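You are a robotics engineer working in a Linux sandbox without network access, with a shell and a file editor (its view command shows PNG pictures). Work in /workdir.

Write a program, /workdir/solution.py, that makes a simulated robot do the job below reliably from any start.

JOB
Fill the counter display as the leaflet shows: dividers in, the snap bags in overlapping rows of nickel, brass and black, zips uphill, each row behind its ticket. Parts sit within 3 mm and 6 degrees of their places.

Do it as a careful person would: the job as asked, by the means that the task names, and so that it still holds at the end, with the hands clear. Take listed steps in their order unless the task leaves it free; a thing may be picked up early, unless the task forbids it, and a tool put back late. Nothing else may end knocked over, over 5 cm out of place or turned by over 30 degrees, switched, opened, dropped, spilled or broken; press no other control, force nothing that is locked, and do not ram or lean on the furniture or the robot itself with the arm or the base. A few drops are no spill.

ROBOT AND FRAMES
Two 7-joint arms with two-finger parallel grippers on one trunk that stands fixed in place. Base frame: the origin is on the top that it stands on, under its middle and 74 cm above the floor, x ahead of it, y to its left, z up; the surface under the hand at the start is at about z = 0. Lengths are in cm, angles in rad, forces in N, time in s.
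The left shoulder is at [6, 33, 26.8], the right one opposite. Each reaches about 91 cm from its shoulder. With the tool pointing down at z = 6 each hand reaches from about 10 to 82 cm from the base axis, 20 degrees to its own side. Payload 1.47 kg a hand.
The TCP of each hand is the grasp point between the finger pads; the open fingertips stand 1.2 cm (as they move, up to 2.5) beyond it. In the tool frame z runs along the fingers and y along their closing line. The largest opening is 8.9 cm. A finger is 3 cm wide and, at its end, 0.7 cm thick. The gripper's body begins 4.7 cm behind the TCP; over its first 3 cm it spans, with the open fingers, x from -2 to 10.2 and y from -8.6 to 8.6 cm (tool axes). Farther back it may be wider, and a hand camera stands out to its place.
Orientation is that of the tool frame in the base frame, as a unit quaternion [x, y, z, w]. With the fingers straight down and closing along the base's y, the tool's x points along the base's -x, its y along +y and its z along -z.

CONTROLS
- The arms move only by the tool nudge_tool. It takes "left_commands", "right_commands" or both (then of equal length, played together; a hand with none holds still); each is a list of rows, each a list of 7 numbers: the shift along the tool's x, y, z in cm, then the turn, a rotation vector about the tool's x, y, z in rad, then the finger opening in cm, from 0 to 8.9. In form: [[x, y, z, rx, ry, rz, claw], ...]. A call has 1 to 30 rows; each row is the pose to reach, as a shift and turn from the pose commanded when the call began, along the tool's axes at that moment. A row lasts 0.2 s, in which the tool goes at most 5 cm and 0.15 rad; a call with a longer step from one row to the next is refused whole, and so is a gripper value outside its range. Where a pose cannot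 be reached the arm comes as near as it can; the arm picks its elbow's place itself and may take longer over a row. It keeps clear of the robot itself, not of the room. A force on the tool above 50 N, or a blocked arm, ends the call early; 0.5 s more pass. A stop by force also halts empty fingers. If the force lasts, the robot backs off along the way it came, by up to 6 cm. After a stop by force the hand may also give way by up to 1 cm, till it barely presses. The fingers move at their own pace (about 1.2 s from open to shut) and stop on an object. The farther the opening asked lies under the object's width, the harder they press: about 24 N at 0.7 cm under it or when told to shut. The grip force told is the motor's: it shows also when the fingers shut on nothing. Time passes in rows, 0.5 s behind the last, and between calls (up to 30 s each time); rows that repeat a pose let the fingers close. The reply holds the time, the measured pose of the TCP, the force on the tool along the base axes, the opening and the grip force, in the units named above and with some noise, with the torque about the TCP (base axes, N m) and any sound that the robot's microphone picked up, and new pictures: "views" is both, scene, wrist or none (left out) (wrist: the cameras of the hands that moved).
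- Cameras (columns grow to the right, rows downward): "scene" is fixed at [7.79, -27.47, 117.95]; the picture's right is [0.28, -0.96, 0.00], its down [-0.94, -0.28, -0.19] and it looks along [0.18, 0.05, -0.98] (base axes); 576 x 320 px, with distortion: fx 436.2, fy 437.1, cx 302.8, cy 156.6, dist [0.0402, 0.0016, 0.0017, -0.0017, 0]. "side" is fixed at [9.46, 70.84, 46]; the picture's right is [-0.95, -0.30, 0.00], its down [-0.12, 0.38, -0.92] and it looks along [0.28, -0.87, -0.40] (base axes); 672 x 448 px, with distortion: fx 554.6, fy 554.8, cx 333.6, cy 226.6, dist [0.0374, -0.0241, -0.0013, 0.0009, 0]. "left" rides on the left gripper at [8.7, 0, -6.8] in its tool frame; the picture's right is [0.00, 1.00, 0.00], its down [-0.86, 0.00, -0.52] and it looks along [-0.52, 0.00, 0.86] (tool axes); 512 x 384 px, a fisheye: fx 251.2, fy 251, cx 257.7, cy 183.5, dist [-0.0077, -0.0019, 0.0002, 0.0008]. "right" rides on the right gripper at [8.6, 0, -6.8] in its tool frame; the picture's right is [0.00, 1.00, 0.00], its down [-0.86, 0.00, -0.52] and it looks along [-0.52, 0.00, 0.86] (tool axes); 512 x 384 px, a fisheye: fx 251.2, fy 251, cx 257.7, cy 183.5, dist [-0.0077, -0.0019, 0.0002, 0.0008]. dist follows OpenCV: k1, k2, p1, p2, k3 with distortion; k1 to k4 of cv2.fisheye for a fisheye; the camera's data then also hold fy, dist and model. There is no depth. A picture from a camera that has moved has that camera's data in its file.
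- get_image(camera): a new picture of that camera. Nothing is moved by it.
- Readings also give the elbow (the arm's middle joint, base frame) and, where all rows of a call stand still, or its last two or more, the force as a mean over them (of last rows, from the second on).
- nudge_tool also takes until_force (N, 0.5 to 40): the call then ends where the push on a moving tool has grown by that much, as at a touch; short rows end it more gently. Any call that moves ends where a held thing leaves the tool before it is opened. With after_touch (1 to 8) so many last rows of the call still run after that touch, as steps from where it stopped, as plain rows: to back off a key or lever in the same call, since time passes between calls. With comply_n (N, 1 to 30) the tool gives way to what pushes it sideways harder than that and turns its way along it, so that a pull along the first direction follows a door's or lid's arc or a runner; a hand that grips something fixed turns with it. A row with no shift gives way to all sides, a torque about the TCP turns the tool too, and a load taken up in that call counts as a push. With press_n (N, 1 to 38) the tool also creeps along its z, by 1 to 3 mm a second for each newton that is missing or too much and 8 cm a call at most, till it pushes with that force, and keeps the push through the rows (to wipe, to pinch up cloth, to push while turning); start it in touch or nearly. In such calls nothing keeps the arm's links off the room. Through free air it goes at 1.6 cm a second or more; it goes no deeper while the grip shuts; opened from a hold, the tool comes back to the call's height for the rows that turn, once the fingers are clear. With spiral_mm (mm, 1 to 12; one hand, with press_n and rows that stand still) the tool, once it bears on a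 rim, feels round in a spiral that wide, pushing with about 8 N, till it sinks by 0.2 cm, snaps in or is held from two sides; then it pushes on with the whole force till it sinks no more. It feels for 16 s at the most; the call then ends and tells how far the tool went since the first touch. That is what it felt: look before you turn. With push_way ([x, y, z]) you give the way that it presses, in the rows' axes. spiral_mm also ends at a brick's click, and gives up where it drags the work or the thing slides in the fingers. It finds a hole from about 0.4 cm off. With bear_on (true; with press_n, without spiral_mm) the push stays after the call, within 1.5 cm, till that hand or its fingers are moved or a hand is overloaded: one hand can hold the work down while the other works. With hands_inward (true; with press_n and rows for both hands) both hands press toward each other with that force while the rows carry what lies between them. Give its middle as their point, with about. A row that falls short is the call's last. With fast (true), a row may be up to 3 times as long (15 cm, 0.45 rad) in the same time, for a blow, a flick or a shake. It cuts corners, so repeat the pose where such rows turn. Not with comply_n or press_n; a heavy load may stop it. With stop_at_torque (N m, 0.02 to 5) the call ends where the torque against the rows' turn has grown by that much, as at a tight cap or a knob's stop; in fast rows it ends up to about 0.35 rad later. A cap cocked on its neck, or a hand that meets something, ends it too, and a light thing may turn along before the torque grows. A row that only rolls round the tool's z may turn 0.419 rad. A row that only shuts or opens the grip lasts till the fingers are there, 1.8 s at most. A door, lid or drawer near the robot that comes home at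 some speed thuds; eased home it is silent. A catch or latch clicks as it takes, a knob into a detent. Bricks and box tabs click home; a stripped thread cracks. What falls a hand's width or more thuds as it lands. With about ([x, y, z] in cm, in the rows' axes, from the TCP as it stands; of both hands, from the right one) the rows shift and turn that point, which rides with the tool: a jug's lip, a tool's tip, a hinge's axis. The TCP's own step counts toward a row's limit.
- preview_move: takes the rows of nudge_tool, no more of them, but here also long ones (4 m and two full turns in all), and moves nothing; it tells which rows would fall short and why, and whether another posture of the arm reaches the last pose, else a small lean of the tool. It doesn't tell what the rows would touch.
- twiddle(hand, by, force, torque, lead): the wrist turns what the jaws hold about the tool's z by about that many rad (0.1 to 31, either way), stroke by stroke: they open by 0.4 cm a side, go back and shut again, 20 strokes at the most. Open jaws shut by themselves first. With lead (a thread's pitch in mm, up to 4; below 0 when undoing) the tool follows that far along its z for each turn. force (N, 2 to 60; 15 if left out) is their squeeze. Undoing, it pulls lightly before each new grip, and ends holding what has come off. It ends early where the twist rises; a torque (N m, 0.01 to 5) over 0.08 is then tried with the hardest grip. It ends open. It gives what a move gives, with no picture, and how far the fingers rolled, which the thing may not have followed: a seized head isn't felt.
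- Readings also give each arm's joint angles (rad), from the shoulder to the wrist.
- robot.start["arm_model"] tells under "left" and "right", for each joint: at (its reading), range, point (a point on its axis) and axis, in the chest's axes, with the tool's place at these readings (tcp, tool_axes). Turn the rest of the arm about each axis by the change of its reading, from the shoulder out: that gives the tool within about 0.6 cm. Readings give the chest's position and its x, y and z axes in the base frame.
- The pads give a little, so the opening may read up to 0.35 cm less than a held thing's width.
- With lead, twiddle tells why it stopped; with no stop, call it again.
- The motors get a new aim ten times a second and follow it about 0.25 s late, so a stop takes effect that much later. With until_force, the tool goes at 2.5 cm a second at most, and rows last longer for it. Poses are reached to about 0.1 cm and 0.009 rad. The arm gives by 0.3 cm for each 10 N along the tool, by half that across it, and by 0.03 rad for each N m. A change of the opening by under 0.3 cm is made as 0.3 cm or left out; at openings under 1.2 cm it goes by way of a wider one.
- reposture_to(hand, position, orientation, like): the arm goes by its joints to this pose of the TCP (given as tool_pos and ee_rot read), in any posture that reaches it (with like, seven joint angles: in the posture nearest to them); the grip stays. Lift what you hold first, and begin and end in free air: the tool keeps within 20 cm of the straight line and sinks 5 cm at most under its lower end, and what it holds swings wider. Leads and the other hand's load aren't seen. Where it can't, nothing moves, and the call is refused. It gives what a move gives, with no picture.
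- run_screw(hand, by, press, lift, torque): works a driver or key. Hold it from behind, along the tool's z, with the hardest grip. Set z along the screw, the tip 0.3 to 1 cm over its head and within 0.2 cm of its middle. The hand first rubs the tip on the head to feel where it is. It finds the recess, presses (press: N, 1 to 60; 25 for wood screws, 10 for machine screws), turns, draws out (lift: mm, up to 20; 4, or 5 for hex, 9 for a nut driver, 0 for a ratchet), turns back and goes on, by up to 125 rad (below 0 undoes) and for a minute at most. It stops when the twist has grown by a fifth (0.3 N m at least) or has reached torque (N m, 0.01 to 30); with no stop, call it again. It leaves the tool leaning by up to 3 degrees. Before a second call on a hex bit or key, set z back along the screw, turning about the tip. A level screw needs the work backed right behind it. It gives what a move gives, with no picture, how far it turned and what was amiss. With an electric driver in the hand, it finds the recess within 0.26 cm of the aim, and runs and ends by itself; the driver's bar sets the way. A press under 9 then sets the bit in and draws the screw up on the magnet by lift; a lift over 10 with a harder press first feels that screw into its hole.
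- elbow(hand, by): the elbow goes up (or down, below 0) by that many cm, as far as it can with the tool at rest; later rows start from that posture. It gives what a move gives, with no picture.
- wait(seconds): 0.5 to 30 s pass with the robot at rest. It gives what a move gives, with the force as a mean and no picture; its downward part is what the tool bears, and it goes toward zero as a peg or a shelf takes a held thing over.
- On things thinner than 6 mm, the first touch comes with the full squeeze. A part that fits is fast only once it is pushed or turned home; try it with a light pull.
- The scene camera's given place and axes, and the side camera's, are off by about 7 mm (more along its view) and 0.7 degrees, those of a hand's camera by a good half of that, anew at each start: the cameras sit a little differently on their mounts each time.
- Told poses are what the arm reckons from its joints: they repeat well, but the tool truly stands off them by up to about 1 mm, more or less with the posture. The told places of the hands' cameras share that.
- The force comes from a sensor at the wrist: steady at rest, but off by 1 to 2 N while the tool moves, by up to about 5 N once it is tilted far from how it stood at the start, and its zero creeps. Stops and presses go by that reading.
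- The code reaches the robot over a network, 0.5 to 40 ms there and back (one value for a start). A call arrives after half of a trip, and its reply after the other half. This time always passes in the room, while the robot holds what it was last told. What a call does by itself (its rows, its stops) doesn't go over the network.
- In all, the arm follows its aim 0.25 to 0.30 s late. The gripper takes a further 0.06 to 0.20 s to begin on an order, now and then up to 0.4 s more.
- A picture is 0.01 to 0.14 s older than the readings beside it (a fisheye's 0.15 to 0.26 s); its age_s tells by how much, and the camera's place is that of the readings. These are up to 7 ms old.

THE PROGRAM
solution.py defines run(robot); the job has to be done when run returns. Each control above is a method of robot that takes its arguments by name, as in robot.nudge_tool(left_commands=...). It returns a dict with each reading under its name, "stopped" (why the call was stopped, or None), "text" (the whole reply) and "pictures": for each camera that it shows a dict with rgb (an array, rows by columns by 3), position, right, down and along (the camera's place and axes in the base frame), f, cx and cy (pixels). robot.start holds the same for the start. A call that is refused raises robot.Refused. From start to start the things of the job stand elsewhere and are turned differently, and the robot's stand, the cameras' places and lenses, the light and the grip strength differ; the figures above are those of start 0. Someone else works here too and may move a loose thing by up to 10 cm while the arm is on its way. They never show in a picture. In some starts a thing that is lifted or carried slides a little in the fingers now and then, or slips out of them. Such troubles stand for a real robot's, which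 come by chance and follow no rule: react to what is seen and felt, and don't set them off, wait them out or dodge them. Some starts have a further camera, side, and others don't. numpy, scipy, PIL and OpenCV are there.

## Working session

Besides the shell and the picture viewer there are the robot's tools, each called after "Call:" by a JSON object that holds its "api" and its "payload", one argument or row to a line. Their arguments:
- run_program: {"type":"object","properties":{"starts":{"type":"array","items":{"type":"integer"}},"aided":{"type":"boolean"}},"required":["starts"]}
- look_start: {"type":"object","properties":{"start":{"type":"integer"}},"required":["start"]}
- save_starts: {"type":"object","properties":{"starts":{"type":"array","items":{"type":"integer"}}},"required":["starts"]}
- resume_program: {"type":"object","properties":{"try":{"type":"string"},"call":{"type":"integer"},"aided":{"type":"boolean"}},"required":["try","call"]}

Start 0 reads:
time_s: 0.0
left_tool_pos: [38.98, -3.86, 33.3]
left_ee_rot: [0.0, 1.0, 0.0, 0.0]
left_contact_force: [0.0, 0.0, 0.0]
left_torque: [0.0, 0.0, 0.0]
left_finger_gap: 8.88
left_grip_force: 0.0
left_joint angles: [0.749, 0.054, 0.094, 1.677, -0.005, 1.41, -2.297]
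left_elbow: [10.62, 28.0, 55.81]
right_tool_pos: [6.82, -73.05, 34.04]
right_ee_rot: [0.0, 1.0, 0.0, 0.0]
right_contact_force: [0.0, 0.0, 0.0]
right_torque: [0.0, 0.0, 0.0]
right_finger_gap: 8.88
right_grip_force: 0.0
right_joint angles: [-1.531, -0.265, -0.016, 1.995, -0.003, 1.412, 1.595]
right_elbow: [5.81, -30.39, 56.5]
chest position: [-0.01, 0.0, 26.8]
chest axes: [[1.0, 0.0, 0.0], [0.0, 1.0, 0.0], [0.0, 0.0, 1.0]]
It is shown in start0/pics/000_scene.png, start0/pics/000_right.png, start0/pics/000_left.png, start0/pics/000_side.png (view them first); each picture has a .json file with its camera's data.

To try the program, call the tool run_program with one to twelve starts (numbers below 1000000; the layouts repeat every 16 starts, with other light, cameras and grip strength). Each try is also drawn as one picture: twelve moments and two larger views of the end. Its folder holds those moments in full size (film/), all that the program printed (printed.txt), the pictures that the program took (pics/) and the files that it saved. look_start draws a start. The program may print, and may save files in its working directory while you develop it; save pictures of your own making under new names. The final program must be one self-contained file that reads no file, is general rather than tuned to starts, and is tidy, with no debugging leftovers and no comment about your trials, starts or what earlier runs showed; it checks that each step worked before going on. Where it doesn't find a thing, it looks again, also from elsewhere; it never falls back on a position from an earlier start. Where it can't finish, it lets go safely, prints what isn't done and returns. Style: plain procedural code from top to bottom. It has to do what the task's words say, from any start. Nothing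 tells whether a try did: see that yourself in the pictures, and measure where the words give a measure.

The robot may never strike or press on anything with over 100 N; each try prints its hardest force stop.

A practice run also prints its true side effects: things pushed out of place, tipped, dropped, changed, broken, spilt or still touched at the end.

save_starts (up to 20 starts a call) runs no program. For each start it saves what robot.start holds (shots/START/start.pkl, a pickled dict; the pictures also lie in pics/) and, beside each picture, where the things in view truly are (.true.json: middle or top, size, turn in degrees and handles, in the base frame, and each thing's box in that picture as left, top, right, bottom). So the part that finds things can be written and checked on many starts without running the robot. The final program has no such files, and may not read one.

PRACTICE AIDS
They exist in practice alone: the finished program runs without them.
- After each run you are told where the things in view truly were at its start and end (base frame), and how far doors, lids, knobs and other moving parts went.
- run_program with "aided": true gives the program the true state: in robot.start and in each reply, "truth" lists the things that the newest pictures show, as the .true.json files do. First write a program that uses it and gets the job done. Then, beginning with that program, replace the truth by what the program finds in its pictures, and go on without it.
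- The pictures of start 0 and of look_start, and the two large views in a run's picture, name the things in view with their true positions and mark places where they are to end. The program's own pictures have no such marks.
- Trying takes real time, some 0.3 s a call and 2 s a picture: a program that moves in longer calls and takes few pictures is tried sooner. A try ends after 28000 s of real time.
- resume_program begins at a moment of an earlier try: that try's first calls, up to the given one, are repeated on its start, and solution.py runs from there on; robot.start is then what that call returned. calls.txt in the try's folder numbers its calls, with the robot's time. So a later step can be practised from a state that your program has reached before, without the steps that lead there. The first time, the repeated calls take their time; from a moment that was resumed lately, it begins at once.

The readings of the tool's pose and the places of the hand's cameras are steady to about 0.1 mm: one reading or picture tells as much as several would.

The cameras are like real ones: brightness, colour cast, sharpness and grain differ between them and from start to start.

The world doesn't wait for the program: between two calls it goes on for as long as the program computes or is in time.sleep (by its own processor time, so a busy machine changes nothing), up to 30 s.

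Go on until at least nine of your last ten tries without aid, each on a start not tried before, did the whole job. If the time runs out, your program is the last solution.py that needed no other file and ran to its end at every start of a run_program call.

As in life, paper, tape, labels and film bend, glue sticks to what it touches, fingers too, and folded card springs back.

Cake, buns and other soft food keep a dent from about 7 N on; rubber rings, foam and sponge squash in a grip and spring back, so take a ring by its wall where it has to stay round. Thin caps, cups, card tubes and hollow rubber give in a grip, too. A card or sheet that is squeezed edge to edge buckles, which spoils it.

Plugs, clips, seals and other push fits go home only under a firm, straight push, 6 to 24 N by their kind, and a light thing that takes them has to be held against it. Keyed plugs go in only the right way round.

```bash
cd /workdir; ls -laR . | head -50; cat start0/pics/*.json | head -150
```

```text
.:
total 16
drwxr-xr-x  4 agent agent 4096 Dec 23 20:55 .
drwxr-xr-x 22 root  root  4096 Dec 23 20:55 ..
drwxr-xr-x  2 agent agent 4096 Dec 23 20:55 pics
drwxr-xr-x  3 agent agent 4096 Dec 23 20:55 start0

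./pics:
total 8
drwxr-xr-x 2 agent agent 4096 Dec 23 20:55 .
drwxr-xr-x 4 agent agent 4096 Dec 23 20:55 ..

./start0:
total 12
drwxr-xr-x 3 agent agent 4096 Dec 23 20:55 .
drwxr-xr-x 4 agent agent 4096 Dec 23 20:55 ..
drwxr-xr-x 2 agent agent 4096 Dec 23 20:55 pics

./start0/pics:
total 1360
drwxr-xr-x 2 agent agent   4096 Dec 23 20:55 .
drwxr-xr-x 3 agent agent   4096 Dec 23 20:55 ..
-rw-r--r-- 1 agent agent    267 Jan  1  1970 000_left.json
-rw-r--r-- 1 agent agent 333460 Jan  1  1970 000_left.png
-rw-r--r-- 1 agent agent    271 Jan  1  1970 000_right.json
-rw-r--r-- 1 agent agent 323866 Jan  1  1970 000_right.png
-rw-r--r-- 1 agent agent    273 Jan  1  1970 000_scene.json
-rw-r--r-- 1 agent agent 290696 Jan  1  1970 000_scene.png
-rw-r--r-- 1 agent agent    272 Jan  1  1970 000_side.json
-rw-r--r-- 1 agent agent 411657 Jan  1  1970 000_side.png
{"position": [30.28, -3.8, 40.03], "right": [0.0017, 1.0, -0.0005], "down": [0.8566, -0.0012, 0.516], "along": [0.516, -0.0013, -0.8566], "f": 251.2, "cx": 257.7, "cy": 183.5, "fy": 251.0, "dist": [-0.0077, -0.0019, 0.0002, 0.0008], "model": "fisheye", "age_s": 0.23}{"position": [-1.76, -73.12, 40.77], "right": [0.002, 1.0, -0.0008], "down": [0.8565, -0.0012, 0.5162], "along": [0.5162, -0.0017, -0.8565], "f": 251.2, "cx": 257.7, "cy": 183.5, "fy": 251.0, "dist": [-0.0077, -0.0019, 0.0002, 0.0008], "model": "fisheye", "age_s": 0.234}{"position": [7.79, -27.47, 117.95], "right": [0.2836, -0.9589, 0.0], "down": [-0.9411, -0.2784, -0.1919], "along": [0.184, 0.0544, -0.9814], "f": 436.2, "cx": 302.8, "cy": 156.6, "fy": 437.1, "dist": [0.0402, 0.0016, 0.0017, -0.0017, 0], "model": "radial", "age_s": 0.079}{"position": [9.46, 70.84, 46.0], "right": [-0.9536, -0.301, 0.0], "down": [-0.1203, 0.3813, -0.9166], "along": [0.2759, -0.8741,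 -0.3998], "f": 554.6, "cx": 333.6, "cy": 226.6, "fy": 554.8, "dist": [0.0374, -0.0241, -0.0013, 0.0009, 0], "model": "radial", "age_s": 0.089}
```

View /workdir/start0/pics/000_scene.png

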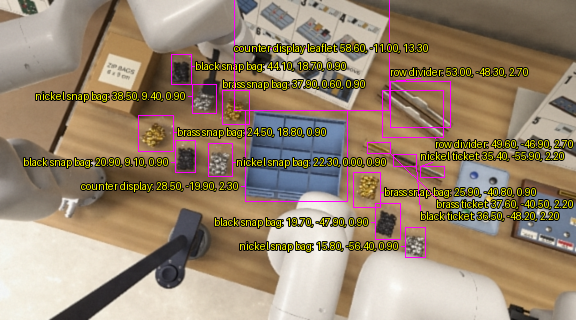

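View /workdir/start0/pics/000_left.png

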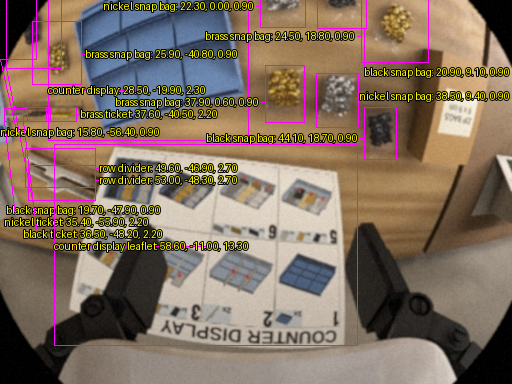

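View /workdir/start0/pics/000_right.png

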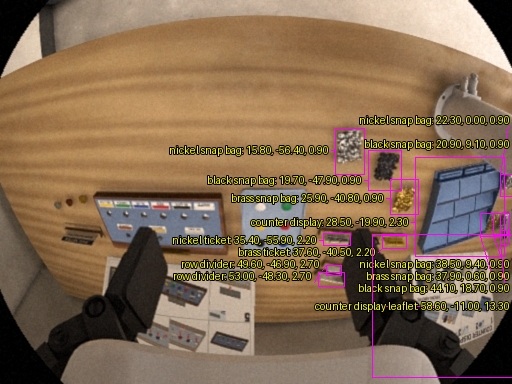

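View /workdir/start0/pics/000_side.png

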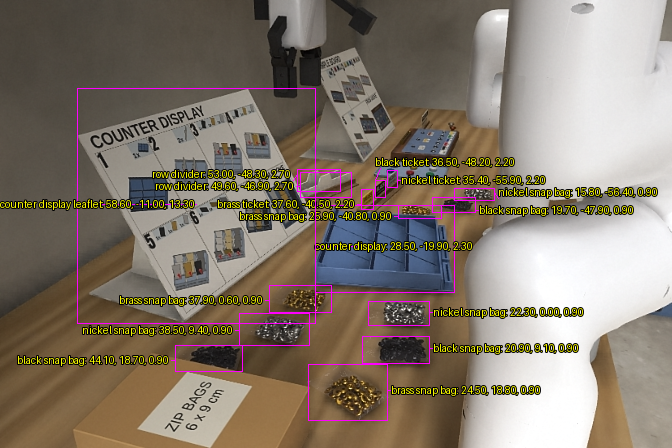

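Call:
{"api": "save_starts", "payload": {
  "starts": [0,1,2,3,4,5,6,7,8,9,10,11,12,13,14,15]
}}

```text
shots/0: start.pkl, pics/000_scene.true.json, pics/000_right.true.json, pics/000_left.true.json, pics/000_side.true.json
shots/1: start.pkl, pics/000_scene.true.json, pics/000_right.true.json, pics/000_left.true.json, pics/000_side.true.json
shots/2: start.pkl, pics/000_scene.true.json, pics/000_right.true.json, pics/000_left.true.json, pics/000_side.true.json
shots/3: start.pkl, pics/000_scene.true.json, pics/000_right.true.json, pics/000_left.true.json, pics/000_side.true.json
shots/4: start.pkl, pics/000_scene.true.json, pics/000_right.true.json, pics/000_left.true.json, pics/000_side.true.json
shots/5: start.pkl, pics/000_scene.true.json, pics/000_right.true.json, pics/000_left.true.json, pics/000_side.true.json
shots/6: start.pkl, pics/000_scene.true.json, pics/000_right.true.json, pics/000_left.true.json, pics/000_side.true.json
shots/7: start.pkl, pics/000_scene.true.json, pics/000_right.true.json, pics/000_left.true.json, pics/000_side.true.json
shots/8: start.pkl, pics/000_scene.true.json, pics/000_right.true.json, pics/000_left.true.json, pics/000_side.true.json
shots/9: start.pkl, pics/000_scene.true.json, pics/000_right.true.json, pics/000_left.true.json, pics/000_side.true.json
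shots/10: start.pkl, pics/000_scene.true.json, pics/000_right.true.json, pics/000_left.true.json, pics/000_side.true.json
shots/11: start.pkl, pics/000_scene.true.json, pics/000_right.true.json, pics/000_left.true.json, pics/000_side.true.json
shots/12: start.pkl, pics/000_scene.true.json, pics/000_right.true.json, pics/000_left.true.json, pics/000_side.true.json
shots/13: start.pkl, pics/000_scene.true.json, pics/000_right.true.json, pics/000_left.true.json, pics/000_side.true.json
shots/14: start.pkl, pics/000_scene.true.json, pics/000_right.true.json, pics/000_left.true.json, pics/000_side.true.json
shots/15: start.pkl, pics/000_scene.true.json, pics/000_right.true.json, pics/000_left.true.json, pics/000_side.true.json
```

```bash
cd /workdir; ls -R shots | head -40; nproc; free -g; python3 -c "import numpy, scipy, cv2, PIL; print(numpy.__version__, scipy.__version__, cv2.__version__, PIL.__version__)"; python3 --version; pip list 2>/dev/null
```

```text
shots:
0
1
10
11
12
13
14
15
2
3
4
5
6
7
8
9

shots/0:
pics
start.pkl

shots/0/pics:
000_left.json
000_left.png
000_left.true.json
000_right.json
000_right.png
000_right.true.json
000_scene.json
000_scene.png
000_scene.true.json
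000_side.json
000_side.png
000_side.true.json

shots/1:
pics
start.pkl

2
               total        used        free      shared  buff/cache   available
Mem:               3           0           3           0           0           3
Swap:              0           0           0
2.3.5 1.16.1 4.12.0 12.3.0
Python 3.13.15
```

```bash
cd /workdir; cat shots/0/pics/000_scene.true.json; echo; python3 -c "
import pickle
s=pickle.load(open('shots/0/start.pkl','rb'))
for k,v in s.items():
    if k=='pictures':
        for c,p in v.items(): print(c,{kk:(vv if kk!='rgb' else vv.shape) for kk,vv in p.items()})
    else: print(k, v)
"; ls shots/*/pics/*side.png
```

```text
{"time_s": 0.0, "things": [{"name": "counter display", "centre": [28.5, -19.9, 2.3], "size": [25.0, 22.7, 4.6], "yaw": -80.0, "tilt": 0, "foot_top_z": [0.0, 4.6], "box": [245, 110, 347, 201]}, {"name": "nickel snap bag", "centre": [22.3, 0.0, 0.9], "size": [5.1, 8.8, 1.7], "yaw": -80.0, "tilt": 1, "foot_top_z": [-0.1, 1.8], "box": [208, 143, 232, 176]}, {"name": "nickel snap bag", "centre": [38.5, 9.4, 0.9], "size": [5.1, 8.8, 1.7], "yaw": -94.0, "tilt": 1, "foot_top_z": [-0.1, 1.8], "box": [192, 84, 216, 113]}, {"name": "nickel snap bag", "centre": [15.8, -56.4, 0.9], "size": [5.1, 8.8, 1.7], "yaw": -79.0, "tilt": 1, "foot_top_z": [-0.1, 1.8], "box": [405, 227, 425, 257]}, {"name": "brass snap bag", "centre": [24.5, 18.8, 0.9], "size": [5.1, 8.8, 1.7], "yaw": -117.0, "tilt": 1, "foot_top_z": [-0.1, 1.8], "box": [138, 115, 173, 151]}, {"name": "brass snap bag", "centre": [37.9, 0.6, 0.9], "size": [5.1, 8.8, 1.7], "yaw": -91.0, "tilt": 1, "foot_top_z": [-0.1, 1.8], "box": [222, 90, 249, 124]}, {"name": "brass snap bag", "centre": [25.9, -40.8, 0.9], "size": [5.1, 8.8, 1.7], "yaw": 90.0, "tilt": 1, "foot_top_z":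 [-0.1, 1.8], "box": [353, 172, 380, 207]}, {"name": "black snap bag", "centre": [20.9, 9.1, 0.9], "size": [5.1, 8.8, 1.7], "yaw": -74.0, "tilt": 1, "foot_top_z": [-0.1, 1.8], "box": [175, 140, 195, 172]}, {"name": "black snap bag", "centre": [44.1, 18.7, 0.9], "size": [5.1, 8.8, 1.7], "yaw": -73.0, "tilt": 1, "foot_top_z": [-0.1, 1.8], "box": [171, 54, 191, 84]}, {"name": "black snap bag", "centre": [19.7, -47.9, 0.9], "size": [5.1, 8.8, 1.7], "yaw": -93.0, "tilt": 1, "foot_top_z": [-0.1, 1.8], "box": [375, 203, 400, 239]}, {"name": "row divider", "centre": [49.6, -46.9, 2.7], "size": [0.3, 20.0, 4.6], "yaw": -22.0, "tilt": 0, "foot_top_z": [0.4, 5.0], "box": [382, 90, 443, 137]}, {"name": "row divider", "centre": [53.0, -48.3, 2.7], "size": [0.3, 20.0, 4.6], "yaw": -22.0, "tilt": 0, "foot_top_z": [0.4, 5.0], "box": [390, 81, 450, 127]}, {"name": "nickel ticket", "centre": [35.4, -55.9, 2.2], "size": [6.0, 0.2, 3.6], "yaw": -98.0, "tilt": 0, "foot_top_z": [0.4, 4.0], "box": [420, 166, 444, 177]}, {"name": "brass ticket", "centre": [37.6, -40.5, 2.2], "size": [6.0, 0.2, 3.6], "yaw": -98.0, "tilt": 0, "foot_top_z": [0.4, 4.0], "box": [367, 142, 390, 153]}, {"name": "black ticket", "centre": [36.5, -48.2, 2.2], "size": [6.0, 0.2, 3.6], "yaw": -98.0, "tilt": 0, "foot_top_z": [0.4, 4.0], "box": [393, 154, 416, 166]}, {"name": "counter display leaflet", "centre": [58.6, -11.0, 13.3], "size": [42.0, 19.3, 26.5], "yaw": -98.0, "tilt": 0, "foot_top_z": [0.0, 26.5], "box": [234, -10, 389, 110]}]}
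stopped None
text time_s: 0.0
left_tool_pos: [38.98, -3.86, 33.3]
left_ee_rot: [0.0, 1.0, 0.0, 0.0]
left_contact_force: [0.0, 0.0, 0.0]
left_torque: [0.0, 0.0, 0.0]
left_finger_gap: 8.88
left_grip_force: 0.0
left_joint angles: [0.749, 0.054, 0.094, 1.677, -0.005, 1.41, -2.297]
left_elbow: [10.62, 28.0, 55.81]
right_tool_pos: [6.82, -73.05, 34.04]
right_ee_rot: [0.0, 1.0, 0.0, 0.0]
right_contact_force: [0.0, 0.0, 0.0]
right_torque: [0.0, 0.0, 0.0]
right_finger_gap: 8.88
right_grip_force: 0.0
right_joint angles: [-1.531, -0.265, -0.016, 1.995, -0.003, 1.412, 1.595]
right_elbow: [5.81, -30.39, 56.5]
chest position: [-0.01, 0.0, 26.8]
chest axes: [[1.0, 0.0, 0.0], [0.0, 1.0, 0.0], [0.0, 0.0, 1.0]]
time_s 0.0
left_tool_pos [38.98, -3.86, 33.3]
left_ee_rot [0.0, 1.0, 0.0, 0.0]
left_contact_force [0.0, 0.0, 0.0]
left_torque [0.0, 0.0, 0.0]
left_finger_gap 8.88
left_grip_force 0.0
left_joint angles [0.749, 0.054, 0.094, 1.677, -0.005, 1.41, -2.297]
left_elbow [10.62, 28.0, 55.81]
right_tool_pos [6.82, -73.05, 34.04]
right_ee_rot [0.0, 1.0, 0.0, 0.0]
right_contact_force [0.0, 0.0, 0.0]
right_torque [0.0, 0.0, 0.0]
right_finger_gap 8.88
right_grip_force 0.0
right_joint angles [-1.531, -0.265, -0.016, 1.995, -0.003, 1.412, 1.595]
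right_elbow [5.81, -30.39, 56.5]
chest position [-0.01, 0.0, 26.8]
chest axes [[1.0, 0.0, 0.0], [0.0, 1.0, 0.0], [0.0, 0.0, 1.0]]
scene {'position': array([  7.79, -27.47, 117.95]), 'right': array([ 0.2836, -0.9589,  0.    ]), 'down': array([-0.9411, -0.2784, -0.1919]), 'along': array([ 0.184 ,  0.0544, -0.9814]), 'f': 436.2, 'cx': 302.8, 'cy': 156.6, 'fy': 437.1, 'dist': array([ 0.0402,  0.0016,  0.0017, -0.0017,  0.    ]), 'model': 'radial', 'age_s': 0.079, 'rgb': (320, 576, 3)}
right {'position': array([ -1.76, -73.12,  40.77]), 'right': array([ 2.e-03,  1.e+00, -8.e-04]), 'down': array([ 0.8565, -0.0012,  0.5162]), 'along': array([ 0.5162, -0.0017, -0.8565]), 'f': 251.2, 'cx': 257.7, 'cy': 183.5, 'fy': 251.0, 'dist': array([-0.0077, -0.0019,  0.0002,  0.0008]), 'model': 'fisheye', 'age_s': 0.234, 'rgb': (384, 512, 3)}
left {'position': array([30.28, -3.8 , 40.03]), 'right': array([ 1.7e-03,  1.0e+00, -5.0e-04]), 'down': array([ 0.8566, -0.0012,  0.516 ]), 'along': array([ 0.516 , -0.0013, -0.8566]), 'f': 251.2, 'cx': 257.7, 'cy': 183.5, 'fy': 251.0, 'dist': array([-0.0077, -0.0019,  0.0002,  0.0008]), 'model': 'fisheye', 'age_s': 0.23, 'rgb': (384, 512, 3)}
side {'position': array([ 9.46, 70.84, 46.  ]), 'right': array([-0.9536, -0.301 ,  0.    ]), 'down': array([-0.1203,  0.3813, -0.9166]), 'along': array([ 0.2759, -0.8741, -0.3998]), 'f': 554.6, 'cx': 333.6, 'cy': 226.6, 'fy': 554.8, 'dist': array([ 0.0374, -0.0241, -0.0013,  0.0009,  0.    ]), 'model': 'radial', 'age_s': 0.089, 'rgb': (448, 672, 3)}
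arm_model {'left': {'at': [0.74944, 0.05323, 0.09442, 1.67796, -0.00524, 1.41023, -2.2972], 'range': [[-3.05433, 3.05433], [-2.02458, 2.05949], [-3.05433, 3.05433], [-0.05236, 3.15905], [-3.05433, 3.05433], [-1.65806, 3.10669], [-3.05433, 3.05433]], 'point': [[6.0, 33.0, 0.0], [6.0, 33.0, 0.0], [7.14, 31.94, 29.26], [10.63, 28.02, 28.98], [33.93, 1.84, 31.17], [33.93, 1.84, 31.17], [38.98, -3.85, 21.47]], 'axis': [[0.0, 0.0, -1.0], [0.6812, 0.7321, 0.0], [-0.039, 0.0363, -0.9986], [0.7472, 0.6646, -0.005], [-0.6555, 0.7381, 0.1596], [0.7477, 0.664, 0.0001], [-0.0002, 0.0001, 1.0]], 'slides': [False, False, False, False, False, False, False], 'tcp': [38.98, -3.85, 6.49], 'tool_axes': [[-1.0, 0.0002, -0.0002], [0.0002, 1.0, -0.0001], [0.0002, -0.0001, -1.0]]}, 'right': {'at': [-1.53118, -0.26477, -0.01606, 1.99404, -0.00401, 1.41162, 1.59593], 'range': [[-3.05433, 3.05433], [-2.02458, 2.05949], [-3.05433, 3.05433], [-0.05236, 3.15905], [-3.05433, 3.05433], [-1.65806, 3.10669], [-3.05433, 3.05433]], 'point': [[6.0, -33.0, 0.0], [6.0, -33.0, 0.0], [5.7, -25.34, 28.28], [5.81, -30.41, 29.66], [6.65, -65.44, 31.9], [6.65, -65.44, 31.9], [6.84, -73.04, 22.2]], 'axis': [[0.0, 0.0, 1.0], [0.9992, 0.0397, 0.0], [-0.0104, 0.2614, 0.9652], [0.9997, 0.0241, 0.0042], [0.0245, -0.9871, -0.158], [0.9997, 0.0247, 0.0003], [0.0003, -0.0005, -1.0]], 'slides': [False, False, False, False, False, False, False], 'tcp': [6.84, -73.05, 7.22], 'tool_axes': [[-1.0, 0.0005, -0.0003], [0.0005, 1.0, -0.0005], [0.0003, -0.0005, -1.0]]}}
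shots/0/pics/000_side.png
shots/1/pics/000_side.png
shots/10/pics/000_side.png
shots/11/pics/000_side.png
shots/12/pics/000_side.png
shots/13/pics/000_side.png
shots/14/pics/000_side.png
shots/15/pics/000_side.png
shots/2/pics/000_side.png
shots/3/pics/000_side.png
shots/4/pics/000_side.png
shots/5/pics/000_side.png
shots/6/pics/000_side.png
shots/7/pics/000_side.png
shots/8/pics/000_side.png
shots/9/pics/000_side.png
```

```bash
cd /workdir; mkdir -p v; python3 -c "
from PIL import Image
for n in ['scene','left','right','side']:
    im=Image.open(f'shots/0/pics/000_{n}.png'); im.resize((im.width*3,im.height*3),Image.LANCZOS).save(f'v/{n}.png')
"
```

```text
(no output)
```

View /workdir/v/scene.png

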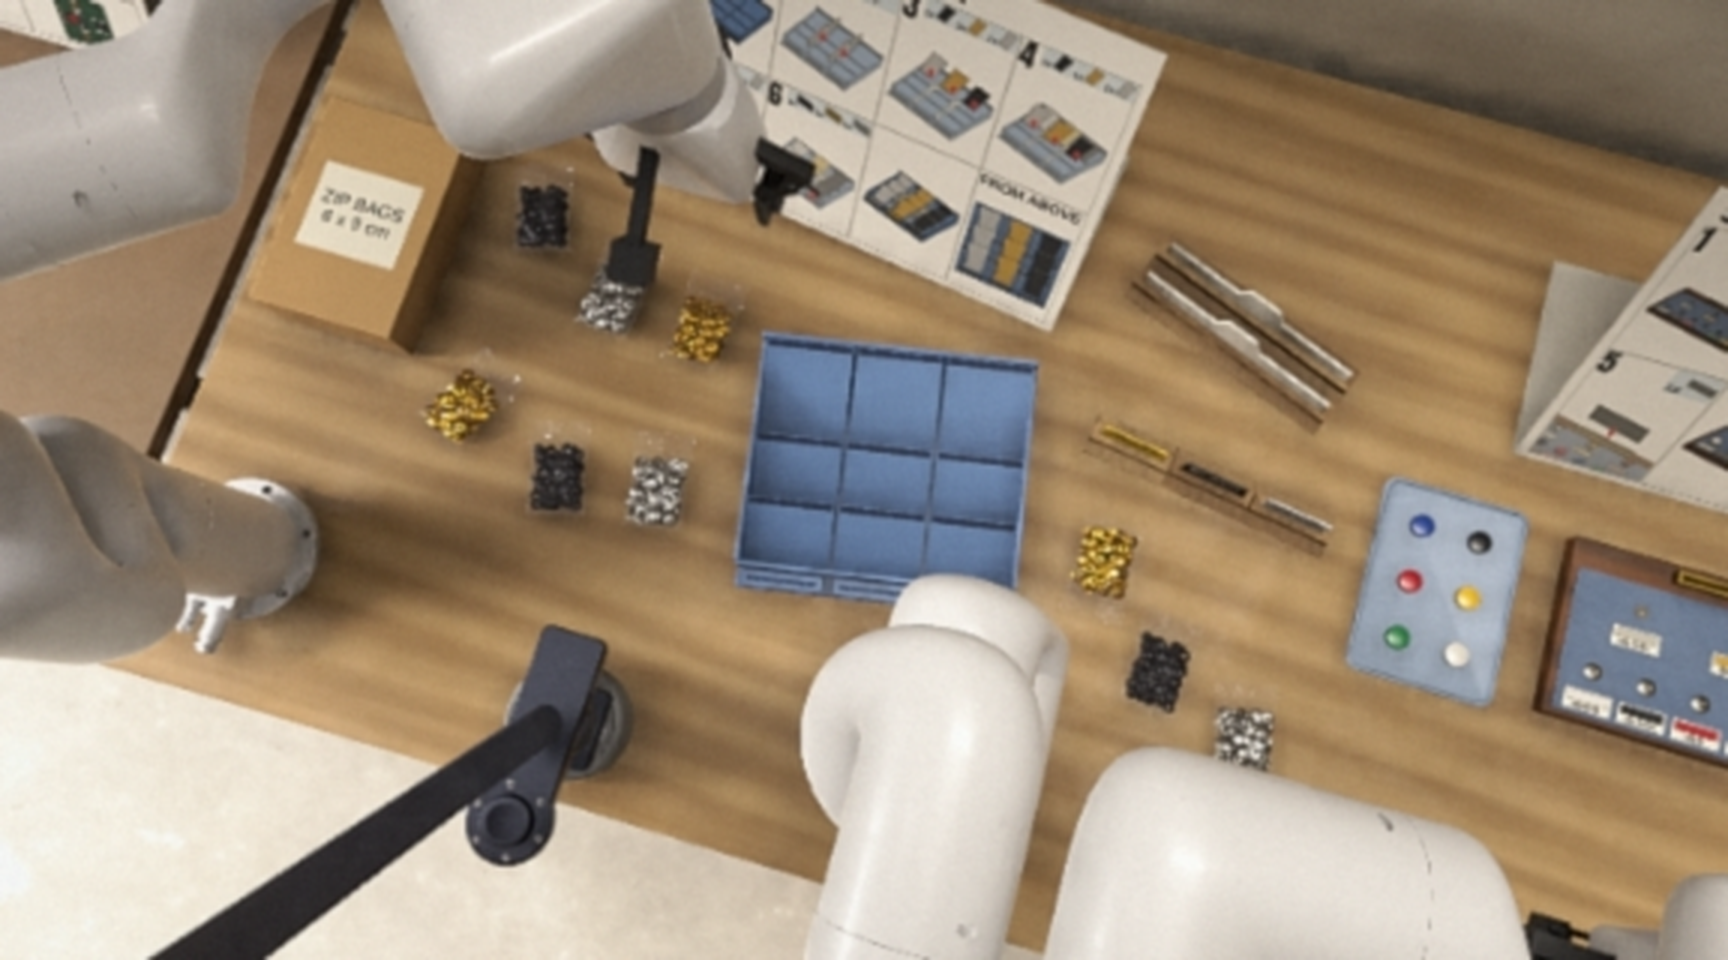

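View /workdir/v/side.png

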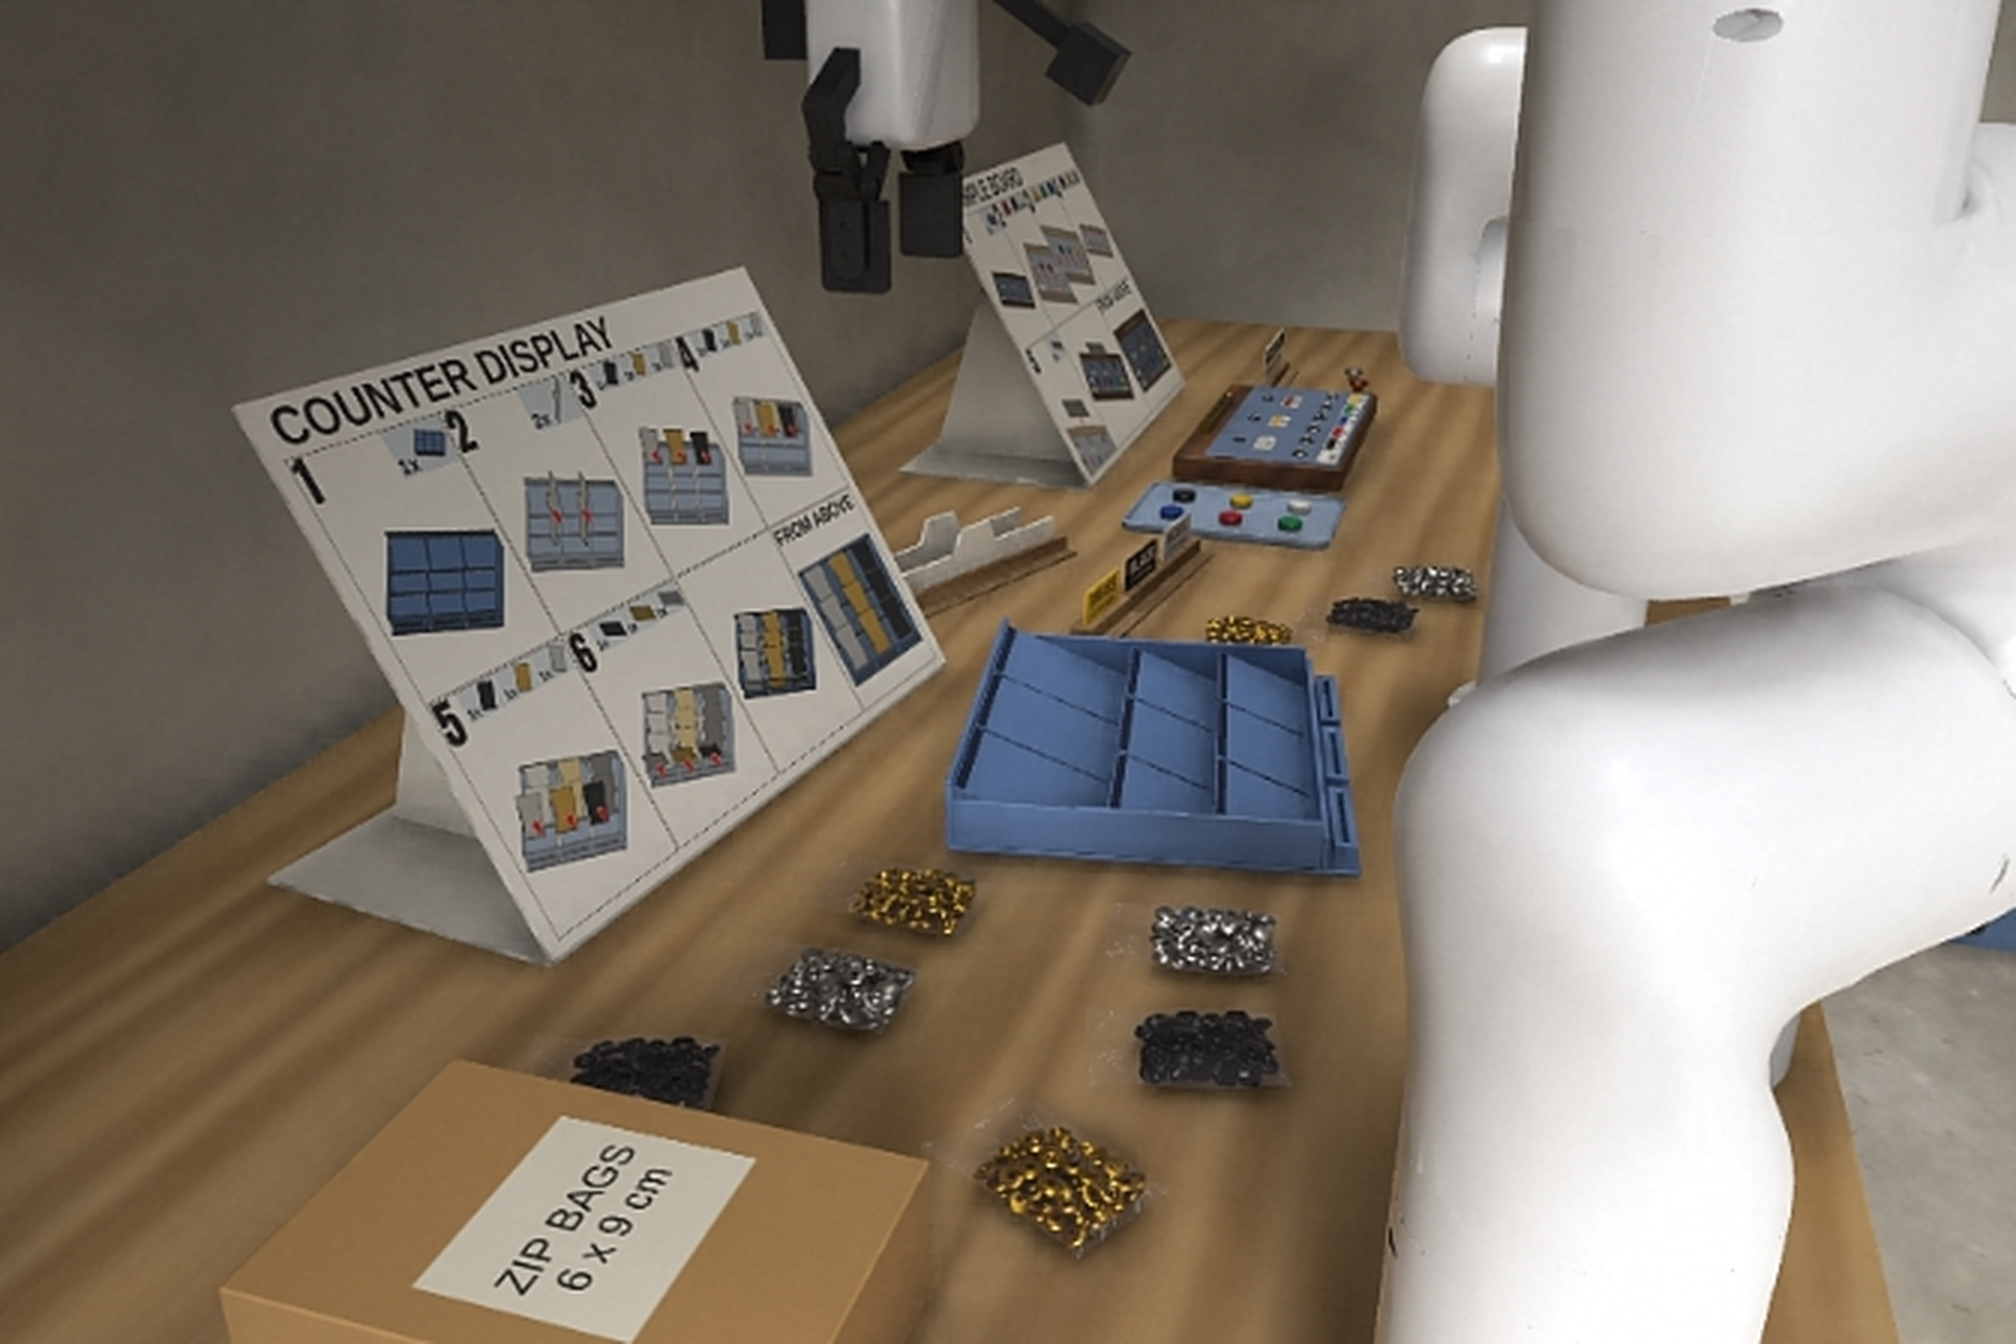

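```bash
cd /workdir; python3 -c "
from PIL import Image
for k in range(2):
    W=Image.new('RGB',(576*3,320*3))
    for i in range(8):
        im=Image.open(f'shots/{k*8+i}/pics/000_scene.png'); W.paste(im.resize((576,320)),((i%3)*576,(i//3)*320))
    W.save(f'v/all{k}.png')
import json,pickle,numpy as np
for i in range(16):
    th={}
    for c in ['scene','left','right','side']:
        for t in json.load(open(f'shots/{i}/pics/000_{c}.true.json'))['things']:
            th[(t['name'],tuple(t['centre']))]=t
    s=pickle.load(open(f'shots/{i}/start.pkl','rb'))
    print('---',i,'L',s['left_tool_pos'],s['left_ee_rot'],'R',s['right_tool_pos'],s['right_ee_rot'],'chest',s['chest position'],'scene',s['pictures']['scene']['position'],s['pictures']['scene']['rgb'].shape, s['pictures']['left']['rgb'].shape,s['pictures']['left']['f'],s['pictures']['left']['model'])
    for k in sorted(th): t=th[k]; print('   ',t['name'],t['centre'],t['size'],t['yaw'],t['tilt'],t['foot_top_z'])
" > v/truth.txt; head -75 v/truth.txt; grep -- '---' v/truth.txt
```

```text
--- 0 L [38.98, -3.86, 33.3] [0.0, 1.0, 0.0, 0.0] R [6.82, -73.05, 34.04] [0.0, 1.0, 0.0, 0.0] chest [-0.01, 0.0, 26.8] scene [  7.79 -27.47 117.95] (320, 576, 3) (384, 512, 3) 251.2 fisheye
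    black snap bag [19.7, -47.9, 0.9] [5.1, 8.8, 1.7] -93.0 1 [-0.1, 1.8]
    black snap bag [20.9, 9.1, 0.9] [5.1, 8.8, 1.7] -74.0 1 [-0.1, 1.8]
    black snap bag [44.1, 18.7, 0.9] [5.1, 8.8, 1.7] -73.0 1 [-0.1, 1.8]
    black ticket [36.5, -48.2, 2.2] [6.0, 0.2, 3.6] -98.0 0 [0.4, 4.0]
    brass snap bag [24.5, 18.8, 0.9] [5.1, 8.8, 1.7] -117.0 1 [-0.1, 1.8]
    brass snap bag [25.9, -40.8, 0.9] [5.1, 8.8, 1.7] 90.0 1 [-0.1, 1.8]
    brass snap bag [37.9, 0.6, 0.9] [5.1, 8.8, 1.7] -91.0 1 [-0.1, 1.8]
    brass ticket [37.6, -40.5, 2.2] [6.0, 0.2, 3.6] -98.0 0 [0.4, 4.0]
    counter display [28.5, -19.9, 2.3] [25.0, 22.7, 4.6] -80.0 0 [0.0, 4.6]
    counter display leaflet [58.6, -11.0, 13.3] [42.0, 19.3, 26.5] -98.0 0 [0.0, 26.5]
    nickel snap bag [15.8, -56.4, 0.9] [5.1, 8.8, 1.7] -79.0 1 [-0.1, 1.8]
    nickel snap bag [22.3, 0.0, 0.9] [5.1, 8.8, 1.7] -80.0 1 [-0.1, 1.8]
    nickel snap bag [38.5, 9.4, 0.9] [5.1, 8.8, 1.7] -94.0 1 [-0.1, 1.8]
    nickel ticket [35.4, -55.9, 2.2] [6.0, 0.2, 3.6] -98.0 0 [0.4, 4.0]
    row divider [49.6, -46.9, 2.7] [0.3, 20.0, 4.6] -22.0 0 [0.4, 5.0]
    row divider [53.0, -48.3, 2.7] [0.3, 20.0, 4.6] -22.0 0 [0.4, 5.0]
--- 1 L [46.28, -0.18, 28.92] [0.0, 1.0, 0.0, 0.0] R [36.29, -44.99, 35.17] [0.0, 1.0, 0.0, 0.001] chest [0.01, -0.02, 26.8] scene [-15.91 -33.39 141.37] (320, 576, 3) (384, 512, 3) 251.2 fisheye
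    black snap bag [21.9, -47.7, 0.9] [5.1, 8.8, 1.7] -91.0 1 [-0.1, 1.8]
    black snap bag [21.9, 10.2, 0.9] [5.1, 8.8, 1.7] -87.0 1 [-0.1, 1.8]
    black snap bag [36.7, 17.9, 0.9] [5.1, 8.8, 1.7] -17.0 1 [-0.1, 1.8]
    black ticket [33.9, -48.3, 2.2] [6.0, 0.2, 3.6] -84.0 0 [0.4, 4.0]
    brass snap bag [16.8, 17.5, 0.9] [5.1, 8.8, 1.7] -92.0 1 [-0.1, 1.8]
    brass snap bag [22.0, -40.8, 0.9] [5.1, 8.8, 1.7] -88.0 1 [-0.1, 1.8]
    brass snap bag [40.4, 0.0, 0.9] [5.1, 8.8, 1.7] -85.0 1 [-0.1, 1.8]
    brass ticket [33.0, -40.5, 2.2] [6.0, 0.2, 3.6] -84.0 0 [0.4, 4.0]
    counter display [35.8, -19.7, 2.3] [25.0, 22.7, 4.6] 19.0 0 [0.0, 4.6]
    counter display leaflet [66.0, -19.9, 13.3] [42.0, 19.3, 26.5] -86.0 0 [0.0, 26.5]
    nickel snap bag [18.9, -56.4, 0.9] [5.1, 8.8, 1.7] -98.0 1 [-0.1, 1.8]
    nickel snap bag [19.0, 0.8, 0.9] [5.1, 8.8, 1.7] -96.0 1 [-0.1, 1.8]
    nickel snap bag [37.6, 8.6, 0.9] [5.1, 8.8, 1.7] -88.0 1 [-0.1, 1.8]
    nickel ticket [34.8, -56.0, 2.2] [6.0, 0.2, 3.6] -84.0 0 [0.4, 4.0]
    row divider [45.9, -50.6, 2.7] [0.3, 20.0, 4.6] -3.0 0 [0.4, 5.0]
    row divider [49.5, -50.8, 2.7] [0.3, 20.0, 4.6] -3.0 0 [0.4, 5.0]
--- 2 L [45.88, -6.2, 22.46] [0.0, 1.0, 0.0, 0.0] R [6.83, -73.0, 32.96] [0.0, 1.0, 0.001, 0.0] chest [0.01, -0.01, 26.82] scene [  3.51 -45.28 111.96] (320, 576, 3) (384, 512, 3) 251.2 fisheye
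    black snap bag [18.6, 4.6, 0.9] [5.1, 8.8, 1.7] -75.0 1 [-0.1, 1.8]
    black snap bag [22.2, -46.1, 0.9] [5.1, 8.8, 1.7] -125.0 1 [-0.1, 1.8]
    black snap bag [37.9, 16.5, 0.9] [5.1, 8.8, 1.7] -123.0 1 [-0.1, 1.8]
    black ticket [33.4, -45.2, 2.2] [6.0, 0.2, 3.6] -86.0 0 [0.4, 4.0]
    brass snap bag [17.5, 16.5, 0.9] [5.1, 8.8, 1.7] -103.0 1 [-0.1, 1.8]
    brass snap bag [21.2, -36.8, 0.9] [5.1, 8.8, 1.7] -84.0 1 [-0.1, 1.8]
    brass snap bag [34.3, -0.7, 0.9] [5.1, 8.8, 1.7] -91.0 1 [-0.1, 1.8]
    brass ticket [33.0, -37.4, 2.2] [6.0, 0.2, 3.6] -86.0 0 [0.4, 4.0]
    counter display [35.9, -18.2, 2.3] [25.0, 22.7, 4.6] -172.0 0 [0.0, 4.6]
    counter display leaflet [64.1, -12.3, 13.3] [42.0, 19.3, 26.5] -88.0 0 [0.0, 26.5]
    nickel snap bag [14.7, -9.3, 0.9] [5.1, 8.8, 1.7] -113.0 1 [-0.1, 1.8]
    nickel snap bag [19.9, -57.7, 0.9] [5.1, 8.8, 1.7] -78.0 1 [-0.1, 1.8]
    nickel snap bag [47.1, 6.9, 0.9] [5.1, 8.8, 1.7] -98.0 1 [-0.1, 1.8]
    nickel ticket [33.9, -53.0, 2.2] [6.0, 0.2, 3.6] -86.0 0 [0.4, 4.0]
    row divider [46.1, -48.2, 2.7] [0.3, 20.0, 4.6] 31.0 0 [0.4, 5.0]
    row divider [49.2, -46.4, 2.7] [0.3, 20.0, 4.6] 31.0 0 [0.4, 5.0]
--- 3 L [6.83, 73.07, 30.39] [0.0, 1.0, 0.0, 0.0] R [46.19, 2.88, 29.82] [0.0, 1.0, 0.0, 0.0] chest [0.0, -0.01, 26.78] scene [ 29.06  20.88 151.19] (320, 576, 3) (384, 512, 3) 251.2 fisheye
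    black snap bag [15.1, 83.0, 0.9] [5.1, 8.8, 1.7] -94.0 1 [-0.1, 1.8]
    black snap bag [18.0, 26.2, 0.9] [5.1, 8.8, 1.7] -106.0 1 [-0.1, 1.8]
    black snap bag [41.9, 91.4, 0.9] [5.1, 8.8, 1.7] 102.0 1 [-0.1, 1.8]
    black snap cap [33.2, 2.4, 0.9] [2.1, 2.1, 0.9] -90.0 0 [0.4, 1.3]
    black ticket [28.5, 27.0, 2.2] [6.0, 0.2, 3.6] -90.0 0 [0.4, 4.0]
    brass snap bag [11.8, 93.4, 0.9] [5.1, 8.8, 1.7] -132.0 1 [-0.1, 1.8]
    brass snap bag [19.8, 35.7, 0.9] [5.1, 8.8, 1.7] -95.0 1 [-0.1, 1.8]
    brass snap bag [34.1, 74.3, 0.9] [5.1, 8.8, 1.7] -97.0 1 [-0.1, 1.8]
    brass ticket [28.5, 34.8, 2.2] [6.0, 0.2, 3.6] -90.0 0 [0.4, 4.0]
    counter display [27.7, 55.5, 2.3] [25.0, 22.7, 4.6] -99.0 0 [0.0, 4.6]
    nickel snap bag [5.1, 20.9, 0.9] [5.1, 8.8, 1.7] 91.0 1 [-0.1, 1.8]
    nickel snap bag [19.0, 75.0, 0.9] [5.1, 8.8, 1.7] -78.0 1 [-0.1, 1.8]
    nickel snap bag [33.1, 82.4, 0.9] [5.1, 8.8, 1.7] -85.0 1 [-0.1, 1.8]
    nickel ticket [28.5, 19.2, 2.2] [6.0, 0.2, 3.6] -90.0 0 [0.4, 4.0]
    row divider [35.4, 25.5, 2.7] [0.3, 20.0, 4.6] 7.0 0 [0.4, 5.0]
    row divider [39.0, 26.0, 2.7] [0.3, 20.0, 4.6] 7.0 0 [0.4, 5.0]
--- 4 L [46.26, -2.13, 31.77] [0.0, 1.0, 0.0, 0.0] R [6.83, -73.05, 33.18] [0.001, 1.0, 0.0, 0.001] chest [-0.01, 0.01, 26.81] scene [  6.71 -40.69 117.34] (320, 576, 3) (384, 512, 3) 251.2 fisheye
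    black snap bag [13.1, 6.0, 0.9] [5.1, 8.8, 1.7] -97.0 1 [-0.1, 1.8]
    black snap bag [17.5, -46.4, 0.9] [5.1, 8.8, 1.7] -91.0 1 [-0.1, 1.8]
    black snap bag [44.6, 19.2, 0.9] [5.1, 8.8, 1.7] -77.0 1 [-0.1, 1.8]
    black ticket [32.7, -47.1, 2.2] [6.0, 0.2, 3.6] -91.0 0 [0.4, 4.0]
    brass snap bag [20.7, 20.1, 0.9] [5.1, 8.8, 1.7] -74.0 1 [-0.1, 1.8]
    brass snap bag [21.0, -37.5, 0.9] [5.1, 8.8, 1.7] -63.0 1 [-0.1, 1.8]
--- 0 L [38.98, -3.86, 33.3] [0.0, 1.0, 0.0, 0.0] R [6.82, -73.05, 34.04] [0.0, 1.0, 0.0, 0.0] chest [-0.01, 0.0, 26.8] scene [  7.79 -27.47 117.95] (320, 576, 3) (384, 512, 3) 251.2 fisheye
--- 1 L [46.28, -0.18, 28.92] [0.0, 1.0, 0.0, 0.0] R [36.29, -44.99, 35.17] [0.0, 1.0, 0.0, 0.001] chest [0.01, -0.02, 26.8] scene [-15.91 -33.39 141.37] (320, 576, 3) (384, 512, 3) 251.2 fisheye
--- 2 L [45.88, -6.2, 22.46] [0.0, 1.0, 0.0, 0.0] R [6.83, -73.0, 32.96] [0.0, 1.0, 0.001, 0.0] chest [0.01, -0.01, 26.82] scene [  3.51 -45.28 111.96] (320, 576, 3) (384, 512, 3) 251.2 fisheye
--- 3 L [6.83, 73.07, 30.39] [0.0, 1.0, 0.0, 0.0] R [46.19, 2.88, 29.82] [0.0, 1.0, 0.0, 0.0] chest [0.0, -0.01, 26.78] scene [ 29.06  20.88 151.19] (320, 576, 3) (384, 512, 3) 251.2 fisheye
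--- 4 L [46.26, -2.13, 31.77] [0.0, 1.0, 0.0, 0.0] R [6.83, -73.05, 33.18] [0.001, 1.0, 0.0, 0.001] chest [-0.01, 0.01, 26.81] scene [  6.71 -40.69 117.34] (320, 576, 3) (384, 512, 3) 251.2 fisheye
--- 5 L [45.67, -7.61, 26.18] [-0.001, 1.0, 0.0, 0.001] R [6.8, -73.06, 28.08] [0.001, 1.0, 0.0, 0.001] chest [-0.0, -0.0, 26.79] scene [  4.9  -40.99 110.73] (320, 576, 3) (384, 512, 3) 251.2 fisheye
--- 6 L [38.45, -7.24, 32.1] [0.0, 1.0, 0.0, -0.001] R [34.72, -45.23, 33.66] [-0.002, 1.0, -0.001, -0.001] chest [0.01, 0.0, 26.79] scene [ 61.09   2.15 139.66] (320, 576, 3) (384, 512, 3) 251.2 fisheye
--- 7 L [46.08, -4.71, 22.35] [0.0, 1.0, 0.0, 0.0] R [6.83, -73.04, 28.41] [0.0, 1.0, 0.001, 0.0] chest [-0.01, 0.0, 26.8] scene [ 28.86 -32.64 113.73] (320, 576, 3) (384, 512, 3) 251.2 fisheye
--- 8 L [38.94, -4.31, 32.43] [0.0, 1.0, 0.0, 0.001] R [40.19, -49.91, 29.77] [-0.002, 1.0, 0.001, -0.001] chest [-0.01, -0.0, 26.78] scene [ 40.18  -3.74 146.96] (320, 576, 3) (384, 512, 3) 251.2 fisheye
--- 9 L [45.9, -5.81, 22.34] [0.0, 1.0, 0.0, 0.0] R [6.82, -73.04, 29.83] [0.001, 1.0, 0.0, 0.0] chest [-0.02, 0.01, 26.81] scene [  8.7  -17.49 116.5 ] (320, 576, 3) (384, 512, 3) 251.2 fisheye
--- 10 L [38.65, -6.31, 28.25] [0.0, 1.0, 0.0, 0.0] R [6.85, -73.04, 26.51] [0.0, 1.0, 0.0, 0.0] chest [-0.02, 0.01, 26.8] scene [ 34.68 -60.87 109.53] (320, 576, 3) (384, 512, 3) 251.2 fisheye
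--- 11 L [38.45, -7.49, 33.69] [0.0, 1.0, 0.0, -0.001] R [18.62, -71.01, 30.49] [0.0, 1.0, 0.0, 0.0] chest [-0.01, -0.0, 26.79] scene [-10.46 -48.44 149.09] (320, 576, 3) (384, 512, 3) 251.2 fisheye
--- 12 L [38.66, -6.11, 29.51] [0.0, 1.0, 0.0, 0.0] R [38.59, -53.53, 31.41] [0.0, 1.0, 0.0, 0.0] chest [-0.01, 0.01, 26.8] scene [ 56.2   -5.88 146.55] (320, 576, 3) (384, 512, 3) 251.2 fisheye
--- 13 L [46.16, -2.88, 34.11] [0.001, 1.0, 0.0, 0.0] R [6.79, -73.01, 32.56] [0.0, 1.0, 0.001, 0.0] chest [0.01, -0.0, 26.79] scene [  4.32 -47.5  112.99] (320, 576, 3) (384, 512, 3) 251.2 fisheye
--- 14 L [38.49, -7.14, 34.34] [0.001, 1.0, 0.0, 0.0] R [6.82, -73.03, 31.14] [0.0, 1.0, 0.0, 0.0] chest [0.02, -0.0, 26.79] scene [  1.02 -32.66 114.83] (320, 576, 3) (384, 512, 3) 251.2 fisheye
--- 15 L [45.49, -8.61, 28.48] [-0.001, 1.0, 0.0, 0.0] R [6.87, -73.05, 29.28] [-0.002, 1.0, 0.0, 0.0] chest [-0.0, 0.0, 26.79] scene [ 26.67 -42.16 112.96] (320, 576, 3) (384, 512, 3) 251.2 fisheye
```

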